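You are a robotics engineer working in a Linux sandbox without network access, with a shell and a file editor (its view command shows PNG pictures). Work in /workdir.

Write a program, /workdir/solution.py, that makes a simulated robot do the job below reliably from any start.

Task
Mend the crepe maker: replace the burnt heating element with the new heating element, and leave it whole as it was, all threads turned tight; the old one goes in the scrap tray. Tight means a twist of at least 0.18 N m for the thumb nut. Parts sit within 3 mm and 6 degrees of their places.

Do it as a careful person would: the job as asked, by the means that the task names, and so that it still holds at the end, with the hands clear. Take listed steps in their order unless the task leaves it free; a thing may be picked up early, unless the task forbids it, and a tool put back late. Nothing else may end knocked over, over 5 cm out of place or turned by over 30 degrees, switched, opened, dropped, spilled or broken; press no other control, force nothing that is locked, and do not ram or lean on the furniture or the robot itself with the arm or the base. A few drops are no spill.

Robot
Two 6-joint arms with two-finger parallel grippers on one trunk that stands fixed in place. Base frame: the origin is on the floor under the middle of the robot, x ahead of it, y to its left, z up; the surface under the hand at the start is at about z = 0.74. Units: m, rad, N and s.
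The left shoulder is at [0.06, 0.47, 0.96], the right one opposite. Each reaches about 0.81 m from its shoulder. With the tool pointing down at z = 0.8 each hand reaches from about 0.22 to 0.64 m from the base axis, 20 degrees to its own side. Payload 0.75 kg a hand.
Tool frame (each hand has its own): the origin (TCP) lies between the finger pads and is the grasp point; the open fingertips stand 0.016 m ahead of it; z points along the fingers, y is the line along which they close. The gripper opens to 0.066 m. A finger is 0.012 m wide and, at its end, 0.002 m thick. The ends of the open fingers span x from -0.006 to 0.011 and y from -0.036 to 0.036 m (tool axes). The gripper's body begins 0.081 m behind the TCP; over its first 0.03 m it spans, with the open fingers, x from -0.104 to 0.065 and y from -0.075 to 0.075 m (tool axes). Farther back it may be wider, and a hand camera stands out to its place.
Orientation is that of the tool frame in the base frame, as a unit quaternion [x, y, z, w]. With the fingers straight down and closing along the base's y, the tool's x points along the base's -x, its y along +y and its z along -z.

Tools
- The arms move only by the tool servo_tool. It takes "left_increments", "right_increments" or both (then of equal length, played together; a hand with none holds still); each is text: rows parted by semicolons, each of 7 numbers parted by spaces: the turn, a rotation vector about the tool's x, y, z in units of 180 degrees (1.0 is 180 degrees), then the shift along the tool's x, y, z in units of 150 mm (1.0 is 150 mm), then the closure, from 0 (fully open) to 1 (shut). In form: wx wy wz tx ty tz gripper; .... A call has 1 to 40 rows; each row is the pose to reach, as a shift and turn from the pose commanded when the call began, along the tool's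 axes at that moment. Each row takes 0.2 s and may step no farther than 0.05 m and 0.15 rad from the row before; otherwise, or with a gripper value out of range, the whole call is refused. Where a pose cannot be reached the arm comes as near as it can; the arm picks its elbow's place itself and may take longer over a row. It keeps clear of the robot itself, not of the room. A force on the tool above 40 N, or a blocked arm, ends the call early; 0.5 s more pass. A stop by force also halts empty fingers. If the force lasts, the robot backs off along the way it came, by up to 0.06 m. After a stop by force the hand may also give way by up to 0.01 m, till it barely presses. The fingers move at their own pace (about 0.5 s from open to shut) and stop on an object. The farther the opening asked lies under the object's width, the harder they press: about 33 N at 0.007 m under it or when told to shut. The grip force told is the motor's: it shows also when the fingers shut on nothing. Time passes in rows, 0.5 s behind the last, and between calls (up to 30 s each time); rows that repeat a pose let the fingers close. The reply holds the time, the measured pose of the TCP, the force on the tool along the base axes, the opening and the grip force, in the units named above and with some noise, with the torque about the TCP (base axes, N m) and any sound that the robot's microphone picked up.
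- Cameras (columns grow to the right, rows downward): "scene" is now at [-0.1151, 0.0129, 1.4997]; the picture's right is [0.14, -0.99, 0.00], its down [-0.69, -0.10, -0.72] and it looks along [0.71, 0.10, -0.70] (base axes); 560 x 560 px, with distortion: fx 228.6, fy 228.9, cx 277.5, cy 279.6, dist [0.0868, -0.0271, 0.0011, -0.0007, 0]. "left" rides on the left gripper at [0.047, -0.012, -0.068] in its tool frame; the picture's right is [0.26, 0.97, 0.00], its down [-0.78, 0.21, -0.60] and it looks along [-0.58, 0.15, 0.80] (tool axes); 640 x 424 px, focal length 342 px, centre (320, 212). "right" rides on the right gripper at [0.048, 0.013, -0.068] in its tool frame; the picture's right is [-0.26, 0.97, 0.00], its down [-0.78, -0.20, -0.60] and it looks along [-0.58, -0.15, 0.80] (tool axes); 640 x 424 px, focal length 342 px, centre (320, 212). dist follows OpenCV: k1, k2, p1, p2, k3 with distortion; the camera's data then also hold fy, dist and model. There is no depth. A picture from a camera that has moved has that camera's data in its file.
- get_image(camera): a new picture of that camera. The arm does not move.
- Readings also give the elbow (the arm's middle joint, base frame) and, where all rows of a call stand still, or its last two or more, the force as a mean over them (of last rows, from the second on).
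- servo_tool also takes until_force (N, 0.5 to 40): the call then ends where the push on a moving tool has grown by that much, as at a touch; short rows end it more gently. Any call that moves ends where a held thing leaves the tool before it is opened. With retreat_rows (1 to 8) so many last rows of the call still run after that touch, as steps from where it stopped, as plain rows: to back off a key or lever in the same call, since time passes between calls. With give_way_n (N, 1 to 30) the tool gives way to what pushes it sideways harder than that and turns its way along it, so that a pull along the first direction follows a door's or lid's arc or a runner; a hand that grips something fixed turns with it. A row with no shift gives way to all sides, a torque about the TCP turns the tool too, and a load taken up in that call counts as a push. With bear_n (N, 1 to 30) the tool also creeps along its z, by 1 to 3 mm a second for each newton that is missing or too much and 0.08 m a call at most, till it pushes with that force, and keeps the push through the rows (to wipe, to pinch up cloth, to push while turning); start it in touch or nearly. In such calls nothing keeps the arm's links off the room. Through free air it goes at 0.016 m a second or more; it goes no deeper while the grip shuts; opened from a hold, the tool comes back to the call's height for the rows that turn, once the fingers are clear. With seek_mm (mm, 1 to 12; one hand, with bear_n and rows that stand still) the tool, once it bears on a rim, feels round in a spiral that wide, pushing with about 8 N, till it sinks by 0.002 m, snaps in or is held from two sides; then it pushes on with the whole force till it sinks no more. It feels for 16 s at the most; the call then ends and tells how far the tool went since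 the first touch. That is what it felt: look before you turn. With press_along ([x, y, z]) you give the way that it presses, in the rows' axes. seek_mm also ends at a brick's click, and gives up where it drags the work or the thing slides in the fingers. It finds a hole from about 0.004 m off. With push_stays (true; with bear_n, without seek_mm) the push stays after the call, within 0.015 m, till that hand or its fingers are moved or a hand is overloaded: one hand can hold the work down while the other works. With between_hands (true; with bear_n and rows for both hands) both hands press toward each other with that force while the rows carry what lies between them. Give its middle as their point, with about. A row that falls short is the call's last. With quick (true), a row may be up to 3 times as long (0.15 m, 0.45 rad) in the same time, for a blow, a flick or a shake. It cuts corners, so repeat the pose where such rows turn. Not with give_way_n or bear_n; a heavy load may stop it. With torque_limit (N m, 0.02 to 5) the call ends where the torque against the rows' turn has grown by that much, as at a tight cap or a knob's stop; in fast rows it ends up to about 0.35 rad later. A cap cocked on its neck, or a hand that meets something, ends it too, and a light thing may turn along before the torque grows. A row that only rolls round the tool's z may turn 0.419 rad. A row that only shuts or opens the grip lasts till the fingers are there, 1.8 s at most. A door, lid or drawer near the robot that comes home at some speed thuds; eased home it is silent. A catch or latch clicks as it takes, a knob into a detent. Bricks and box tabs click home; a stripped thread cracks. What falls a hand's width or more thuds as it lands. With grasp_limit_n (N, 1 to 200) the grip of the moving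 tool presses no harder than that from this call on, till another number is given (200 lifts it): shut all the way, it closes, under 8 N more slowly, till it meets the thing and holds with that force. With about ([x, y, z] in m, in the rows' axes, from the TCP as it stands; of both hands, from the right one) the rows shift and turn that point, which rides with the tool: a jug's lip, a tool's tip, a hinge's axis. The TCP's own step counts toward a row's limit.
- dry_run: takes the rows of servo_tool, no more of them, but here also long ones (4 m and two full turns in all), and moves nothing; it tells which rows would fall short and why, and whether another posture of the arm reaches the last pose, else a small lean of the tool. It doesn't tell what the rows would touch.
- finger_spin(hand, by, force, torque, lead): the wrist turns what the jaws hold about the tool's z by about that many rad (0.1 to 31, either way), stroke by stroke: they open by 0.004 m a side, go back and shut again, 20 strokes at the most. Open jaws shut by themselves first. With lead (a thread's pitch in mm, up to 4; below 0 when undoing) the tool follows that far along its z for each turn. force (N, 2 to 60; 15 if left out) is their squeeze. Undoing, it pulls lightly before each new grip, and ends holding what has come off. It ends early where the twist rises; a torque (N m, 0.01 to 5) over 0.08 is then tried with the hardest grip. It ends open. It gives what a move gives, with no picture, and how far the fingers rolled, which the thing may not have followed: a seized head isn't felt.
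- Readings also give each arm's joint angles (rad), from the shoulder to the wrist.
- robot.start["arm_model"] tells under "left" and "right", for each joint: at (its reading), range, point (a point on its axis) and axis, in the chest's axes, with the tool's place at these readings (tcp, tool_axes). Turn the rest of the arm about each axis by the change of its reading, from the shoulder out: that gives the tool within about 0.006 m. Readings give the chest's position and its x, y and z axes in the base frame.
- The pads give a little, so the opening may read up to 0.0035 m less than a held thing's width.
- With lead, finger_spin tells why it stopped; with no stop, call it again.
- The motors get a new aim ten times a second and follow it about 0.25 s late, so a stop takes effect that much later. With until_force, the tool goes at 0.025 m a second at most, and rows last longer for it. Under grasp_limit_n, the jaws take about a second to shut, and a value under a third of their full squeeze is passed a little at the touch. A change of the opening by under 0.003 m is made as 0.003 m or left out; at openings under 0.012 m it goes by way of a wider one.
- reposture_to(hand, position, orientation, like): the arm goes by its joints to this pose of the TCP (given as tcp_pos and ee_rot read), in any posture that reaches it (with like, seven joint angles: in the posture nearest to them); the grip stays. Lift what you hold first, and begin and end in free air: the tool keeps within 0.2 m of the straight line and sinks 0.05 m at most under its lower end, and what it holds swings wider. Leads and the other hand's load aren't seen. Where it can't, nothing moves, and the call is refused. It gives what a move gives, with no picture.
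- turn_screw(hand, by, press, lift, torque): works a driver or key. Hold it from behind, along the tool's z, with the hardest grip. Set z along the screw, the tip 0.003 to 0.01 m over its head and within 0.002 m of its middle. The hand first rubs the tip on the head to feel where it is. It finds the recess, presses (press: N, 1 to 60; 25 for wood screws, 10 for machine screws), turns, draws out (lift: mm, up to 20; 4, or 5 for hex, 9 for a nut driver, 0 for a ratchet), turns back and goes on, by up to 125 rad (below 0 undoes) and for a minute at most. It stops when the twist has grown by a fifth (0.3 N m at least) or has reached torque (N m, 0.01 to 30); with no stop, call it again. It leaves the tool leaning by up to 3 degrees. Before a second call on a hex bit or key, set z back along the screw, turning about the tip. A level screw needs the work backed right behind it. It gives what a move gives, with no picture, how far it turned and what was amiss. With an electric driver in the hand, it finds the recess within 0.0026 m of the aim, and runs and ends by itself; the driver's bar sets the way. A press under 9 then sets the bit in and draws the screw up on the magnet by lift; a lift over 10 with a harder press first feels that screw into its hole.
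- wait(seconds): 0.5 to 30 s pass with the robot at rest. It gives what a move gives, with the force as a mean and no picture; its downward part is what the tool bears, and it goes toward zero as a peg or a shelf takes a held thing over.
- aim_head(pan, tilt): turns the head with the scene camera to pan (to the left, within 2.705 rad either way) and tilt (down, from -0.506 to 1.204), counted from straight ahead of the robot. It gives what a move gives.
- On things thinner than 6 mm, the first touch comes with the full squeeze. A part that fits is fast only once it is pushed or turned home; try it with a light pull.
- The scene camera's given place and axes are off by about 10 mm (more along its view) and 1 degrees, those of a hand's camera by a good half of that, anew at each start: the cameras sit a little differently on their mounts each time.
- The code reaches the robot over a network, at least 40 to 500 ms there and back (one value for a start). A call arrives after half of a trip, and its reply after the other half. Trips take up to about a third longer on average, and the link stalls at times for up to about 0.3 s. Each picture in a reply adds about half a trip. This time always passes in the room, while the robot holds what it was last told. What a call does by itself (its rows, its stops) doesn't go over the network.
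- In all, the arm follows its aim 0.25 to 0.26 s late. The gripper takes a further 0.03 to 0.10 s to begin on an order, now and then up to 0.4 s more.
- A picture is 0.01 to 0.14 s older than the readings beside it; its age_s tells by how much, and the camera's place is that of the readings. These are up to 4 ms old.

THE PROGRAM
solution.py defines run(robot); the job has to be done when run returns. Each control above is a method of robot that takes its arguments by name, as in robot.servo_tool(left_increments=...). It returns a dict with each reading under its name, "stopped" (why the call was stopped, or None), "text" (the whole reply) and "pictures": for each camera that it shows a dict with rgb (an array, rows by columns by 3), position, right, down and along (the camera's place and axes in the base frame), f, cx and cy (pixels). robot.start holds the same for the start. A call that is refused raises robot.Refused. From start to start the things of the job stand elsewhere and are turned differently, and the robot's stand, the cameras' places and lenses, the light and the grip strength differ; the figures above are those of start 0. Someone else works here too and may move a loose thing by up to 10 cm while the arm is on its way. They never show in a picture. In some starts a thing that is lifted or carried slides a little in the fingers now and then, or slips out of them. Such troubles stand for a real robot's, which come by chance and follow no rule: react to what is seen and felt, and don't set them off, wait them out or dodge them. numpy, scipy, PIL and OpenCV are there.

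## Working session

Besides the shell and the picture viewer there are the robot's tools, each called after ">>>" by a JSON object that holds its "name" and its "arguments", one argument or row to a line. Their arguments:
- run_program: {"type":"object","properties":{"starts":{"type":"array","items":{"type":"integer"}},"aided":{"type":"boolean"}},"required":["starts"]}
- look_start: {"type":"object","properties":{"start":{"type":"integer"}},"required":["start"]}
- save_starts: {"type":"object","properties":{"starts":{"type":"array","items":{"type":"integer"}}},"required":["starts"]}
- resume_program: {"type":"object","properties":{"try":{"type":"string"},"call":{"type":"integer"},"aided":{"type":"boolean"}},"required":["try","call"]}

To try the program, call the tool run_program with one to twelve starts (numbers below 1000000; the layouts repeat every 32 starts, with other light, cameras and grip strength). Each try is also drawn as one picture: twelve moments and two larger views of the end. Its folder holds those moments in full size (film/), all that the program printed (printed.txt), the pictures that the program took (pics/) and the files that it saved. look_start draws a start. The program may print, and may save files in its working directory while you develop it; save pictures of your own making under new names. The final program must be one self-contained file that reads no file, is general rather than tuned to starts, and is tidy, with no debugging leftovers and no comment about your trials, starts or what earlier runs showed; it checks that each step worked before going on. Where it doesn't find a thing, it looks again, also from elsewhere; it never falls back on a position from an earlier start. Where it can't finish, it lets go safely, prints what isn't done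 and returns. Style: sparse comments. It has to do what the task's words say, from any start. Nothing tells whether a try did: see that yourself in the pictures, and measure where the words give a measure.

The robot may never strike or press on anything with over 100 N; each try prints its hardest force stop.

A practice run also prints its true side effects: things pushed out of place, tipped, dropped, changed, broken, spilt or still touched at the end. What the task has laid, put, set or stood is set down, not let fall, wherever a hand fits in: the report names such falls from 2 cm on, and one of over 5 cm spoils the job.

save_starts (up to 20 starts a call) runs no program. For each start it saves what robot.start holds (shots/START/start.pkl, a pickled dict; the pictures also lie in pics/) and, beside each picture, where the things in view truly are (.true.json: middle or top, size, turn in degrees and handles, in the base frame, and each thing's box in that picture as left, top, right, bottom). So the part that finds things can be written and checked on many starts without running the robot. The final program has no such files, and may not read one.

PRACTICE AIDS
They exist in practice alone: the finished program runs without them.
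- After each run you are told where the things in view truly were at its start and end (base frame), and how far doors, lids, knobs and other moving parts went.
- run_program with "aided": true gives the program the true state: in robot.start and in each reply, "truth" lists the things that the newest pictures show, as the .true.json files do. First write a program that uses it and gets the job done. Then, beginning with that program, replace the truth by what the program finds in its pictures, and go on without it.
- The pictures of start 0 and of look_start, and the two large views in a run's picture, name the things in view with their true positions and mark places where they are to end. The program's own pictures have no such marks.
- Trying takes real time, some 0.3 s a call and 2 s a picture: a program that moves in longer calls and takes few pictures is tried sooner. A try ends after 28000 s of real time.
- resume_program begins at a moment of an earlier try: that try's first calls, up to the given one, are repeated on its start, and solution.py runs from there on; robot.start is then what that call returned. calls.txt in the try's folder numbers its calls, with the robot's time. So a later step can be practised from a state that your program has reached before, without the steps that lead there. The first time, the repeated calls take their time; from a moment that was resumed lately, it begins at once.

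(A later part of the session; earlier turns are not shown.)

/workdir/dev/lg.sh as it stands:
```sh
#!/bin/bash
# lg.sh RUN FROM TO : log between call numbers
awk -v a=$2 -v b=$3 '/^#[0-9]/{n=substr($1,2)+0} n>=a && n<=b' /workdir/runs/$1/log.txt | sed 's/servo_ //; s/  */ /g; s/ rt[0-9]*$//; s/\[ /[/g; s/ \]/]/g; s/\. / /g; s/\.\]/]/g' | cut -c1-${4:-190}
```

```bash
cd /workdir/dev; f() { ./lg.sh $1 $2 $3 175 | grep -vE 'seek.* 0\.[0-5]|^maker' | sed 's/ T\[[^]]*\]//g; s/array//g'; }; grep -n 'force' ../runs/016_start70/log.txt | cut -c1-260; f 016_start70 338 372; echo ......; f 016_start68 432 452
```

```text
1280:#688 1604.5 servo_ left=3 L[525.2  23.7 845. ] F[2.3, -2.7, 0.1] T[0.13, -0.05, 0.25] op 35.0/33 stopped in row 2 (left hand): the force on the tool passed its limit at 40 N (the readings are from after the stop); the commanded pose is now the measured on
1295:#699 1626.8 servo_ left=3 L[528.4  12.8 848.5] F[-0.8, -0.3, 1.8] T[0.1, -0.35, 0.24] op 35.7/33 stopped in row 3 (left hand): the force on the tool passed its limit at 40 N (the readings are from after the stop); the commanded pose is now the measured on
1311:#711 1649.5 servo_ left=3 L[528.7  14.  849.4] F[0.0, -0.1, 2.1] T[0.18, -0.21, 0.22] op 35.7/33 stopped in row 3 (left hand): the force on the tool passed its limit at 40 N (the readings are from after the stop); the commanded pose is now the measured on
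1357:#745 1716.4 servo_ left=3 L[528.3  13.7 850.6] F[-2.7, 1.8, 1.0] T[0.14, -0.19, 0.2] op 35.7/33 stopped in row 3 (left hand): the force on the tool passed its limit at 40 N (the readings are from after the stop); the commanded pose is now the measured one
#338 821.7 left=1 L[445.2 224 855.7] F[-4.5, 3.3, 2.5] op 19.8/33
#339 pic 116 left
load 0.94 132 18 [-0.1 -0 0.1 0 -0.1 -0] tilt 4.2
sunk [([-0.9, 0.4, 22.2])] [[-4.5, 3.3, 2.5]]
#340 827.6 left=19 L[444.3 222.2 853] F[-4.5, 1.9, 0.1] op 19.8/33
#341 828.8 left=1 L[444.4 222.2 852.9] F[-4.5, 2.7, 0.4] op 19.8/33
#342 pic 117 left
load 0.94 133 18 [0 -0 0 -0 0 0] tilt 3.5
sunk [([0.9, -0.2, 19.5])] [[-4.5, 2.7, 0.4]]
#343 831.2 left=2 L[445.3 222.1 853.9] F[-6.6, 3.5, -0.6] op 19.8/33
#344 pic 118 left
load 0.95 134 18 [-0 -0 -0.1 -0 -0 0] tilt 0.2
aim [([-1 , 0.7, -8.8])] [([0 , 14.4, 0 , -5.9, -12.3, -0])]
#345 833.7 left=2 L[446.7 221.3 847.2] F[-5.8, 2.5, 0.8] op 19.8/33
#346 pic 119 left
load 0.96 136 18 [-0.1 -0 0 0 -0 -0] tilt 0.2
aim [([-0.9, -0.3, -2.3])] [([0 , 0 , 0 , -4.1, -0 , 0])]
#347 836.0 left=1 L[446.9 221.3 847.1] F[-6.1, 1.8, 0.7] op 19.8/33
#348 pic 120 left
load 0.96 137 18 [-0 -0 -0 -0 -0.1 -0] tilt 0.2
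aim [([-0.8, -0.4, -2.2])] [([0 , 0 , 0 , -3.4, -0 , 0])]
#349 838.3 left=1 L[446.7 221.3 847.2] F[-6.9, 2.1, 0.4] op 19.8/32
#350 pic 121 left
load 0.97 138 18 [0 0 -0 0 0 0] tilt 0.4
aim [([-0.9, -0.4, -2.2])] [([0 , 0 , 0 , -3.5, 0 , 6])]
#351 840.6 left=1 L[446.8 221.2 847.2] F[-7.6, 3.1, -0.2] op 19.8/33
#352 pic 122 left
load 0.95 135 18 [0.1 0 -0 -0 0 0] tilt 0.6
aim [([-0.9, -0.4, -2.1])] [([0 , 0 , 0 , -3.9, 0 , -0])]
#353 842.9 left=1 L[446.7 221.2 847.2] F[-6.4, 1.0, 1.2] op 19.8/34
#354 844.2 left=2 L[446.7 221.3 842.2] F[-5.3, 0.4, 2.1] op 19.8/33
#355 pic 123 left
load 0.92 131 18 [0.6 0 0 0 0.5 0.1] tilt 1.3
sunk [([1.4, 0.2, 8.5])] [[-5.3, 0.4, 2.1]]
#356 846.7 left=2 L[446.3 221.3 832.5] F[-1.6, -0.8, 2.6] op 19.8/33
#357 848.1 left=2 L[446.2 221.3 832.3] F[-0.3, -0.1, -0.3] op 19.8/33
#358 849.5 left=1 L[446.7 221.9 832.5] F[-1.8, 0.8, -0.7] op 35.7/0
#359 851.2 left=4 L[449.3 219.9 863.8] F[0.3, 0.5, -4.2] op 35.7/0
#360 pic 124 left
** seated clamp bar 0.90 [6.1 -0.9 -1.2 -2.6 -0.8 -0.2] [6.1 -0.8 -1.2]
** !! put the clamp bar back: the clamp bar is not down in its seat (call 360)
#361 853.8 left=2 right=2 L[450.1 220.4 865.6] F[0.3, -0.4, -1.0] op 35.7/0 R[197.6 -698.4 987.2] F[-2.6, 3.2, -1.2] op 65.7/0
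#362 856.0 left=6 L[450.5 218.7 930.6] F[-0.7, -0.1, -4.2] op 35.7/0
#363 858.8 left=9 L[413.3 228.6 935.7] F[8.0, -5.0, -0.9] op 65.7/0
#364 pic 125 left
seek clamp bar 0.97 264 shown 0.80 gap -0.2 [446 225 819] tilt 1
#365 869.4 left=9 L[425.3 209.4 986.4] F[0.7, 1.3, -3.4] op 65.7/0
#366 pic 126 left
seek clamp bar 1.00 249 shown 0.89 gap -2.4 [446 225 817] tilt 7
found clamp bar [446.6 224.8 812.1 6.1 -4.4 -105.6]
#367 876.2 left=16 L[440.6 221.3 867.7] F[1.2, -0.1, 2.2] op 33.4/0
#368 pic 127 left
spot clamp bar 0.95 253 [0.3 -0.8 1.2 -6.5 -1.9 0.2]
#369 879.5 left=5 L[445.6 222.6 834.3] F[1.8, -0.5, 2.6] op 33.4/0
#370 880.7 left=1 L[445.7 222.6 832.4] F[0.2, -1.3, 2.6] op 33.4/0
#371 882.1 left=1 L[445.4 222.7 831.9] F[-0.8, 0.8, 4.9] op 19.8/33
#372 883.7 left=3 L[443.5 223.9 856.3] F[0.5, 0.2, -4.7] op 19.8/33
......
#432 1016.1 left=2 L[441.8 224.6 834] F[-5.3, 2.6, -1.5] op 19.5/33
#433 1017.5 left=1 L[441.4 224.9 834.8] F[-2.3, 2.0, 0.6] op 35.5/0
#434 1019.2 left=4 L[443.9 226.1 865.4] F[-0.4, -0.5, -3.7] op 35.5/0
#435 pic 148 left
** seated clamp bar 0.99 [0.6 -0.3 -1.7 -0 -0.7 -0] [0.6 -0.3 -1.7]
STATE 11 call 435 rt 3645
#436 1026.1 left=24 L[597.7 609.8 798.4] F[1.6, 0.7, 1.9] op 40.6/0
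#437 pic 149 left
spot inner thumb nut 0.96 140 [1.5 2.2 0.5 -0.1 -0.1 0]
#438 1028.7 left=3 L[602.3 605.8 768.9] F[-9.1, -2.2, 3.7] op 40.6/0
#439 1029.9 left=1 L[602.4 608.5 768.5] F[-5.0, -2.4, 1.0] op 40.6/0
#440 1031.1 left=1 L[600.9 610.7 768.2] F[-5.3, -2.2, 1.6] op 40.6/0
#441 1032.5 left=1 L[602.8 613.7 774.9] F[-2.8, -1.1, 6.9] op 18.3/33
** !! screw the inner thumb nut tight: the fingers missed the inner thumb nut (call 441)
#442 1033.9 left=2 right=2 L[601.5 613.2 775.9] F[-10.8, -3.8, 1.8] op 18.3/33 R[197.1 -697.8 987.6] F[0.5, 0.3, 0.5] op 65.9/0
#443 1035.3 left=1 L[602.2 613.9 775.7] F[-6.7, -1.5, 1.1] op 32.4/0
#444 1038.5 left=11 L[601.1 612.7 923.9] F[0.9, 0.2, -3.2] op 32.4/0
#445 1040.7 left=6 L[570.8 588.5 928.5] F[14.0, 4.0, 0.2] op 65.9/0
#446 pic 150 left
seek inner thumb nut 0.97 71 shown 1.00 gap 12.4 [595 620 766] tilt 89
#447 1049.0 left=15 L[588.3 595.6 833.3] F[0.5, 0.9, 2.4] op 65.9/0
#448 pic 151 left
seek inner thumb nut 0.86 111 shown 1.00 gap 2.5 [597 622 756] tilt 89
found inner thumb nut [597.7 609.4 756.2 -71.4 67.2 71.8]
#449 1055.4 left=16 L[596.6 621.4 805.2] F[1.7, 0.0, 0.9] op 42.1/0
#450 pic 152 left
spot inner thumb nut 0.92 140 [-1.4 -0.1 0 1.1 0.1 0.6]
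#451 1058.0 left=3 L[597.8 623.3 771.6] F[-11.2, -2.9, 1.2] op 42.1/0
#452 1059.3 left=1 L[598.6 623.4 771.6] F[-4.3, -0.3, 2.2] op 26.1/33
```

```bash
cd /workdir/dev; wc -l src/*; cat src/00_head.py src/10_kin.py src/20_vision.py
```

```text
    88 src/00_head.py
    50 src/10_kin.py
   318 src/20_vision.py
   132 src/30_shapes.py
   326 src/40_arm.py
    77 src/45_table.py
   213 src/50_planner.py
   206 src/55_looking.py
   305 src/60_handling.py
   117 src/65_nuts.py
   344 src/70_job.py
    23 src/90_run.py
  2199 total
"""Replaces the heating element of a crepe maker with two soft arms, guided by the hand cameras."""
import cv2
import numpy as np
from scipy.optimize import least_squares
from scipy.spatial.transform import Rotation

MM = 1e-3
DEG = np.pi / 180
TABLE = 0.74
SIDE = {'left': 1.0, 'right': -1.0}
X, Y, Z = np.eye(3)


# ---------------------------------------------------------------- poses

def tf(p=(0, 0, 0), w=(0, 0, 0)):
    T = np.eye(4)
    T[:3, :3] = cv2.Rodrigues(np.array(w, float))[0]
    T[:3, 3] = p
    return T


def inv(T):
    out = np.eye(4)
    out[:3, :3] = T[:3, :3].T
    out[:3, 3] = -T[:3, :3].T @ T[:3, 3]
    return out


def rx(a):
    return tf(w=(a, 0, 0))


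def ry(a):
    return tf(w=(0, a, 0))


def rz(a):
    return tf(w=(0, 0, a))


def up(z):
    return tf((0, 0, z))


def rotvec(T):
    return Rotation.from_matrix(T[:3, :3]).as_rotvec()


def twist(T):
    return np.r_[T[:3, 3], rotvec(T)]


def apply(T, P):
    return np.asarray(P, float) @ T[:3, :3].T + T[:3, 3]


def norm(v):
    return np.linalg.norm(v, axis=-1)


def unit(v):
    return v / (norm(v)[..., None] + 1e-12)


def wrap(a):
    return (a + np.pi) % (2 * np.pi) - np.pi


def yaw_of(T):
    return np.arctan2(T[1, 0] - T[0, 1], T[0, 0] + T[1, 1])


def tilt_of(T):
    return np.arccos(np.clip(T[2, 2], -1, 1))


def flat(x, y, z, yaw):
    return tf((x, y, z), (0, 0, yaw))


def levelled(T, point):
    """The level pose that leaves a point of a thing where it is."""
    return flat(*apply(T, point), yaw_of(T)) @ tf(-point)


def blend(A, B, t):
    return tf((B - A)[:3, 3] * t) @ A @ tf(w=rotvec(inv(A) @ B) * t)


# ---------------------------------------------------------------- arm geometry

LOW = np.array([-3.0, -1.75, 0.2, -2.4, 0.2, -3.0])
HIGH = np.array([3.0, 1.2, 3.05, 2.4, 2.17, 3.0])
UPPER, FORE, HAND = np.array([0.05955, 0, 0.3]), 0.3, 0.1998


def shoulder(side):
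    return np.array([0.06, 0.47 * side, 0.96])


def links(side, q):
    A = [tf(shoulder(side), (0, 0, -side * q[0]))]
    A.append(A[-1] @ ry(q[1]))
    A.append(A[-1] @ tf(UPPER, (0, q[2], 0)))
    A.append(A[-1] @ tf((0, 0, FORE), (0, 0, -side * q[3])))
    A.append(A[-1] @ ry(q[4]))
    A.append(A[-1] @ tf((0, 0, HAND), (0, 0, -side * q[5])))
    return A


def forward(side, q):
    return links(side, q)[-1]


def jacobian(side, q):
    A = links(side, q)
    axes = np.array([T[:3, 1] if i in (1, 2, 4) else -side * T[:3, 2] for i, T in enumerate(A)])
    return np.c_[np.cross(axes, [(A[-1] - T)[:3, 3] for T in A]), axes].T


def inverse(side, T):
    """Joints for a tool pose, elbow up; NaN where the wrist is out of reach."""
    w = T[:3, 3] - HAND * T[:3, 2] - shoulder(side)
    upper, crook = norm(UPPER), np.arctan2(UPPER[0], UPPER[2])
    cosine = (w @ w - upper ** 2 - FORE ** 2) / (2 * upper * FORE)
    if abs(cosine) > 1:
        return np.full(6, np.nan)
    bend, waist = np.arccos(cosine), np.arctan2(w[1], w[0])
    lift = np.arctan2(norm(w[:2]), w[2]) - np.arctan2(FORE * np.sin(bend), upper + FORE * cosine) - crook
    R = inv(rz(waist) @ ry(lift + bend + crook)) @ T
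    return np.array([-side * waist, lift, bend + crook, -side * np.arctan2(R[1, 2], R[0, 2]),
                     np.arccos(np.clip(R[2, 2], -1, 1)), -side * np.arctan2(R[2, 1], -R[2, 0])])


def down(p, yaw=0.0, pitch=0.0):
    """Fingers down. At yaw 0 they close along y and the camera looks along +x; pitch tips them that way."""
    return tf(p) @ rz(yaw) @ ry(np.pi - pitch)


# ---------------------------------------------------------------- fitting outlines to pictures

# Doubts of a pose, along and about its axes.
TRACKED = np.array([4 * MM] * 3 + [1 * DEG] * 3)
ROUGH = np.array([15 * MM] * 3 + [4 * DEG] * 3)
FAR = np.array([20 * MM, 20 * MM, 8 * MM, 1 * DEG, 1 * DEG, 5 * DEG])
LYING = np.array([8 * MM, 8 * MM, 3 * MM, 0.7 * DEG, 0.7 * DEG, 5 * DEG])
HELD = np.array([3 * MM] * 3 + [4 * DEG] * 3)
LOOSE = np.array([10 * MM] * 3 + [12 * DEG] * 3)


class Shape:
    """Outline samples and hiding solids of a rigid thing. Built in mm, kept in m."""

    def __init__(self, step=1.5):
        self.step, self.data, self.solids = step, np.zeros((0, 17)), []
        self.weight = 1.0

    def curve(self, P, T, length, r=0.0, side=0, faces=None, own=-1):
        row = np.zeros((len(P), 17))
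        row[:, :3], row[:, 3:6] = P * MM, T
        row[:, 6:11] = r * MM, side, own, length / len(P) * MM, self.weight
        if faces is not None:
            row[:, 11:] = np.ravel(faces)
        self.data = np.vstack([self.data, row])

    def join(self, other, shift=np.zeros(3)):
        data = other.data.copy()
        data[:, :3] += shift
        data[data[:, 8] >= 0, 8] += len(self.solids)
        self.data = np.vstack([self.data, data])
        self.solids += [(kind, a + shift, b + shift * (1 if kind == 'box' else Z)) for kind, a, b in other.solids]
        return self

    def line(self, a, b, **kw):
        a, b = np.array(a, float), np.array(b, float)
        n = max(2, int(norm(b - a) / self.step + 0.37))
        self.curve(a + np.outer((np.arange(n) + 0.5) / n, b - a), unit(b - a), norm(b - a), **kw)

    def circle(self, x, y, z, radius, span=(0, 2 * np.pi), **kw):
        length = radius * (span[1] - span[0])
        n = max(10, int(length / self.step + 0.37))
        a = span[0] + (np.arange(n) + 0.5) / n * (span[1] - span[0])
        c, s = np.cos(a), np.sin(a)
        self.curve(np.c_[x + radius * c, y + radius * s, z + 0 * a], np.c_[-s, c, 0 * a], length, **kw)

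    def box(self, lo, hi, r=0.0, foot=True):
        lo, hi = np.minimum(lo, hi).astype(float), np.maximum(lo, hi).astype(float)
        self.solids.append(('box', (lo + 0.3 + 0.3 * r) * MM, (hi - 0.3 - 0.3 * r) * MM))
        for k, i, j in ((0, 1, 2), (1, 2, 0), (2, 0, 1)):
            for si, sj in ((-1, -1), (-1, 1), (1, -1), (1, 1)):
                if not foot and ((i == 2 and si < 0) or (j == 2 and sj < 0)):
                    continue
                a = lo + r
                a[i], a[j] = (hi[i] - r if si > 0 else a[i]), (hi[j] - r if sj > 0 else a[j])
                b = a.copy()
                b[k] = hi[k] - r
                if r == 0:
                    self.line(a, b)
                    continue
                for side in (-1, 1):
                    self.line(a, b, r=r, side=side, faces=(si * np.eye(3)[i], sj * np.eye(3)[j]),
                              own=len(self.solids) - 1)

    def drum(self, x, y, r, z0, z1, foot=True, top=True):
        self.solids.append(('drum', np.array([x, y, z0 + 0.2]) * MM, np.array([r - 0.3, 0, z1 - 0.2]) * MM))
        for z in [z0] * foot + [z1] * top:
            self.circle(x, y, z, r)
        for side in (-1, 1):
            self.line((x, y, z0), (x, y, z1), r=r, side=side, own=len(self.solids) - 1)

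    def hides(self, P, eye, own=-1):
        hidden = np.zeros(len(P), bool)
        D = eye - P
        D[np.abs(D) < 1e-9] = 1e-9
        for k, (kind, a, b) in enumerate(self.solids):
            t0, t1 = (a - P) / D, (b - P) / D
            near, far = np.minimum(t0, t1), np.maximum(t0, t1)
            if kind == 'box':
                near, far = near.max(1), far.min(1)
            else:
                o, d = P[:, :2] - a[:2], D[:, :2]
                dd = (d * d).sum(1)
                mid = -(o * d).sum(1) / dd
                half2 = mid ** 2 - ((o * o).sum(1) - b[0] ** 2) / dd
                half = np.where(half2 > 0, np.sqrt(np.abs(half2)), -1.0)
                near, far = np.maximum(near[:, 2], mid - half), np.minimum(far[:, 2], mid + half)
            hidden |= (far > np.maximum(near, 0)) & (near < 1) & (own != k)
        return hidden

    def distance(self, P):
        """How far points lie outside the solids."""
        return np.min([np.maximum(a - P, P - b).max(1) if kind == 'box' else
                       np.max([norm(P[:, :2] - a[:2]) - b[0], a[2] - P[:, 2], P[:, 2] - b[2]], 0)
                       for kind, a, b in self.solids], 0)

    def cloud(self, T=np.eye(4)):
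        return apply(T, self.data[::3, :3])

    def points(self, eye):
        d = self.data
        P, T, r = d[:, :3], d[:, 3:6], d[:, 6]
        across = eye - P
        across -= T * (across * T).sum(1)[:, None]
        sine = np.clip(r / (norm(across) + 1e-9), 0, 1)[:, None]
        across = unit(across)
        n = d[:, 7:8] * np.cross(T, across) * np.sqrt(1 - sine ** 2) + across * sine
        facing = ((n * d[:, 11:14]).sum(1) >= 0) & ((n * d[:, 14:17]).sum(1) >= 0)
        return P + r[:, None] * n, facing


class Picture:
    """A camera picture with its lens, edge maps and a mask of the pixels that may be used."""

    def __init__(self, raw):
        self.rgb = np.ascontiguousarray(raw['rgb'])
        self.K = np.array([[raw['f'], 0, raw['cx']], [0, raw.get('fy', raw['f']), raw['cy']], [0, 0, 1.0]])
        if 'dist' in raw:
            self.rgb = cv2.undistort(self.rgb, self.K, np.array(raw['dist'], float))
        self.h, self.w = self.rgb.shape[:2]
        self.pose = tf(raw['position'], Rotation.from_matrix(np.c_[raw['right'], raw['down'], raw['along']]).as_rotvec())
        level = np.percentile(self.rgb[..., 1], 80) + 10.0
        self.soft = cv2.GaussianBlur(np.sqrt((self.rgb.astype(np.float32) + 4) / level), (0, 0), 0.8)
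        self.free = np.ones((self.h, self.w), np.uint8)
        self.maps = {}

    def project(self, P):
        return P[..., :2] / np.maximum(P[..., 2:], 1e-3) * self.K.diagonal()[:2] + self.K[:2, 2] - 0.5

    def ray(self, uv):
        uv = np.asarray(uv, float)
        return np.concatenate([(uv + 0.5 - self.K[:2, 2]) / self.K.diagonal()[:2], np.ones_like(uv[..., :1])], -1)

    def on_level(self, uv, z):
        d = self.ray(uv) @ self.pose[:3, :3].T
        return self.pose[:3, 3] + d * ((z - self.pose[2, 3]) / np.minimum(d[..., 2:], -1e-3))

    def pixel(self, P):
        return self.project(apply(inv(self.pose), P))

    def usable(self, uv, margin=3):
        u, v = np.round(uv[..., 0]).astype(int), np.round(uv[..., 1]).astype(int)
        inside = (u >= margin) & (u < self.w - margin) & (v >= margin) & (v < self.h - margin)
        return inside & (self.free[np.clip(v, 0, self.h - 1), np.clip(u, 0, self.w - 1)] > 0)

    def blank(self, shape, T):
        """Leaves out the edges of a thing that is known to be at the pose T."""
        for u, v in outline(self, shape, inv(self.pose) @ T, spacing=2.0)[2]:
            cv2.circle(self.free, (round(u), round(v)), 2, 0, -1)
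        self.maps = {}

    def sample(self, uv, image=None):
        uv = uv.astype(np.float32)
        return cv2.remap(self.soft if image is None else image, uv[..., 0], uv[..., 1], cv2.INTER_LINEAR,
                         borderMode=cv2.BORDER_REPLICATE)

    def edge_maps(self, blur):
        """Nearness to an edge, for each of twelve directions."""
        if blur not in self.maps:
            soft = cv2.GaussianBlur(self.soft, (0, 0), 0.6)
            gx, gy = cv2.Sobel(soft, -1, 1, 0, scale=0.125), cv2.Sobel(soft, -1, 0, 1, scale=0.125)
            xx, yy, xy = (cv2.GaussianBlur(g.sum(2), (0, 0), 1) for g in (gx * gx, gy * gy, gx * gy))
            angle = 0.5 * np.arctan2(2 * xy, xx - yy)
            size = np.sqrt(np.hypot(xx - yy, 2 * xy))
            size = size ** 2 / (size ** 2 + 0.035 ** 2) * self.free
            grow = cv2.getStructuringElement(cv2.MORPH_ELLIPSE, (blur | 1, blur | 1))
            maps = []
            for k in range(12):
                m = (size * np.cos(angle - k * np.pi / 12) ** 24).astype(np.float32)
                m = cv2.GaussianBlur(cv2.dilate(m, grow), (0, 0), max(0.5, blur / 2.5))
                maps.append(np.pad((m - 0.6 * cv2.blur(m, (41, 41))) * self.free, 1))
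            self.maps[blur] = np.array(maps)
        return self.maps[blur]

    def support(self, uv, normal, blur):
        k = np.round(np.arctan2(normal[..., 1], normal[..., 0]) * 12 / np.pi).astype(int) % 12
        u = np.clip(uv[..., 0] + 1.5, 0, self.w + 1).astype(int)
        v = np.clip(uv[..., 1] + 1.5, 0, self.h + 1).astype(int)
        return self.edge_maps(blur)[k, v, u]

    def edges_near(self, uv, normal, reach):
        """Offsets along the normals, and strengths, of the edges that cross them."""
        pitch = 0.5 if reach < 5 else 1.0
        s = np.arange(-reach - 1.5, reach + 1.6, pitch)
        line = uv[:, None] + s[None, :, None] * normal[:, None]
        along = normal[:, None, ::-1] * (1, -1)
        profile = sum(self.sample(line + t * along) for t in (-1.5, 0, 1.5)) / 3
        g = norm(profile[:, 2:] - profile[:, :-2]) / (2 * pitch)
        a, b, c = g[:, :-2], g[:, 1:-1], g[:, 2:]
        peak = (b > a) & (b >= c) & (b > 0.012) & self.usable(line[:, 2:-2], 1)
        offset = s[2:-2] + pitch * np.clip(0.5 * (a - c) / np.minimum(a - 2 * b + c, -1e-9), -0.5, 0.5)
        return offset, np.where(peak, b ** 2 / (b ** 2 + 0.03 ** 2) * np.sqrt(b / (g.max(1)[:, None] + 1e-9)), 0)


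def outline(pic, shape, T, others=(), spacing=3.0, margin=None):
    """The visible samples of a shape at pose T in the camera: rows, points, pixels, normals, weights."""
    eye = inv(T)[:3, 3]
    P, ok = shape.points(eye)
    C = apply(T, P)
    uv = pic.project(C)
    run = pic.project(C + shape.data[:, 9:10] * (shape.data[:, 3:6] @ T[:3, :3].T)) - uv
    length = np.minimum(norm(run), spacing)
    ok &= (C[:, 2] > 0.02) & (np.diff(np.floor(np.cumsum(length) / spacing + 1e-6), prepend=0) > 0)
    ok &= pic.usable(uv) if margin is None else (np.abs(uv - pic.K[:2, 2]) < pic.K[:2, 2] + margin).all(1)
    rows = np.flatnonzero(ok)
    rows = rows[~shape.hides(P[rows], eye, shape.data[rows, 8])]
    for other, place in others:
        back = inv(place)
        rows = rows[~other.hides(apply(back, C[rows]), back[:3, 3])]
    return rows, P[rows], uv[rows], unit(run[rows])[:, ::-1] * (1, -1), shape.data[rows, 10]


class Fit:
    """A pose in a camera, how sure it is, and how much of the outline the picture bears out."""

    def __init__(self, T, info, share=0.0, count=0.0):
        self.T, self.info, self.share, self.count = T, info, share, count
        self.merit = count * (2 - 1 / max(share, 0.01))


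def refine(pic, shape, T, spread, others=(), reaches=(12, 8, 5, 3, 2), prior=None):
    """Pulls the outline onto the picture's edges. spread: doubt of the prior along and about the shape's axes."""
    prior = T if prior is None else prior
    stiff = np.diag(1 / np.square(spread)) if np.ndim(spread) == 1 else spread
    fit = Fit(T, np.zeros((6, 6)))
    for reach in reaches:
        rows, P, uv, normal, weight = outline(pic, shape, T, others)
        if len(rows) < 6:
            return Fit(T, np.zeros((6, 6)))
        offset, strength = pic.edges_near(uv, normal, reach)
        for scale in (reach / 1.5, reach / 2.2, reach / 3, reach / 3):
            C = apply(T, P)
            miss = offset - ((pic.project(C) - uv) * normal).sum(1)[:, None]
            vote = strength / (1 + (miss / scale) ** 2) ** 2
            best = vote.argmax(1)[:, None]
            miss, vote = np.take_along_axis(miss, best, 1)[:, 0], np.take_along_axis(vote, best, 1)[:, 0]
            slope = np.c_[normal, -(normal * C[:, :2]).sum(1) / C[:, 2]] * (pic.K[0, 0] / C[:, 2:]) @ T[:3, :3]
            J = np.c_[slope, np.cross(P, slope)]
            w = vote * weight / (1.0 + scale ** 2)
            info = J.T @ (J * w[:, None])
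            step = np.linalg.solve(info + stiff, J.T @ (w * miss) - stiff @ twist(inv(prior) @ T))
            T = T @ tf(step[:3], step[3:])
        good = ((strength > 0.2) & (np.abs(miss[:, None] + offset - np.take_along_axis(offset, best, 1)) < 1.3)).any(1)
        fit = Fit(T, info, float(good @ weight / weight.sum()), float(good @ weight))
    return fit


def swing(pic, shape, T, others=(), reach=48, rolls=(0,), zooms=(1,), keep=3):
    """Poses that fit best when the camera is swung by up to reach pixels."""
    blur = 5 if reach > 20 else 3
    steps = np.arange(-reach, reach + 1, blur - 1.0)
    shifts = np.stack(np.meshgrid(steps, steps), -1).reshape(-1, 2)
    rows, P, uv, normal, weight = outline(pic, shape, T, others, spacing=6.0, margin=60)
    if len(rows) < 6:
        return [T]
    C = apply(T, P)
    middle = unit(unit(C).mean(0))
    turns = Rotation.from_rotvec(np.c_[-shifts[:, 1], shifts[:, 0], 0 * shifts[:, 0]] / pic.K[0, 0]).as_matrix()
    found = []
    for roll in rolls:
        for zoom in zooms:
            move = tf(middle * (zoom - 1) * norm(C).mean(), middle * roll)
            score = pic.support(pic.project(apply(move, C) @ turns.transpose(0, 2, 1)), normal, blur) @ weight
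            grid = score.reshape(len(steps), -1).astype(np.float32)
            for k in np.flatnonzero(grid == cv2.dilate(grid, np.ones((3, 3)))):
                found.append((score[k], k, move))
    found.sort(key=lambda f: -f[0])
    return [tf(w=Rotation.from_matrix(turns[k]).as_rotvec()) @ move @ T for _, k, move in found[:keep]]


def find(pic, shape, T, spread, others=(), reach=18):
    """Fits a shape that is expected near the pose T, given in the base frame like those of the things that hide it."""
    back = inv(pic.pose)
    T, others = back @ T, [(other, back @ P) for other, P in others]
    steps = np.arange(-(reach // 40), reach // 40 + 1)
    starts = [T] + swing(pic, shape, T, others, reach, 0.06 * steps, 1 + 0.045 * steps, keep=len(steps) + 1)
    return max((refine(pic, shape, S, spread, others, prior=T) for S in starts), key=lambda f: f.count)


def scan(pic, shape, poses, size, blur, keep=6):
    """Those of the poses, each shifted level by up to size, that fit the picture best; four to a place at most."""
    back = inv(pic.pose)
    pitch = (blur - 1) * max((back @ poses[0])[2, 3], 0.1) / pic.K[0, 0]
    axes = [np.arange(-half, half + pitch, pitch) for half in np.broadcast_to(size, 2)]
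    grid = np.stack(np.meshgrid(*axes, [0.0], indexing='ij'), -1).reshape(-1, 3)
    found, best = [], []
    for pose in poses:
        rows, P, uv, normal, weight = outline(pic, shape, back @ pose, spacing=4.0, margin=np.inf)
        if len(rows) < 6:
            continue
        few = slice(None, None, len(rows) // 90 + 1)
        C = (apply(back @ pose, P[few])[None] + (grid @ back[:3, :3].T)[:, None]).astype(np.float32)
        score = pic.support(pic.project(C), normal[few], blur) @ weight[few] / weight[few].sum()
        field = score.reshape(len(axes[0]), -1).astype(np.float32)
        peaks = np.flatnonzero(field == cv2.dilate(field, np.ones((5, 5))))
        found += [(score[k], tf(grid[k]) @ pose) for k in peaks[np.argsort(-score[peaks])[:4]]]
    for _, T in sorted(found, key=lambda f: -f[0]):
        if len(best) < keep and sum(norm(pic.pixel(T[:3, 3]) - pic.pixel(B[:3, 3])) < 4 * blur for B in best) < 4:
            best.append(T)
    return best


def spin(pic, shape, core, T):
    """Fits the round core of a shape near T, and turns the shape about it to where it fits best."""
    T = find(pic, core, T, LOOSE).T

    def score(turned):
        rows, P, uv, normal, weight = outline(pic, shape, turned, margin=np.inf)
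        return pic.support(uv, normal, 7) @ weight / (weight.sum() + 1e-9)

    return pic.pose @ max((T @ rz(a) for a in np.arange(0, 360, 4) * DEG), key=score)


def in_view(pic, shape, T):
    """The share of a shape's outline, at the pose T in the camera, that lies in the usable part of the picture."""
    return outline(pic, shape, T)[4].sum() / (outline(pic, shape, T, margin=np.inf)[4].sum() + 1e-9)
```

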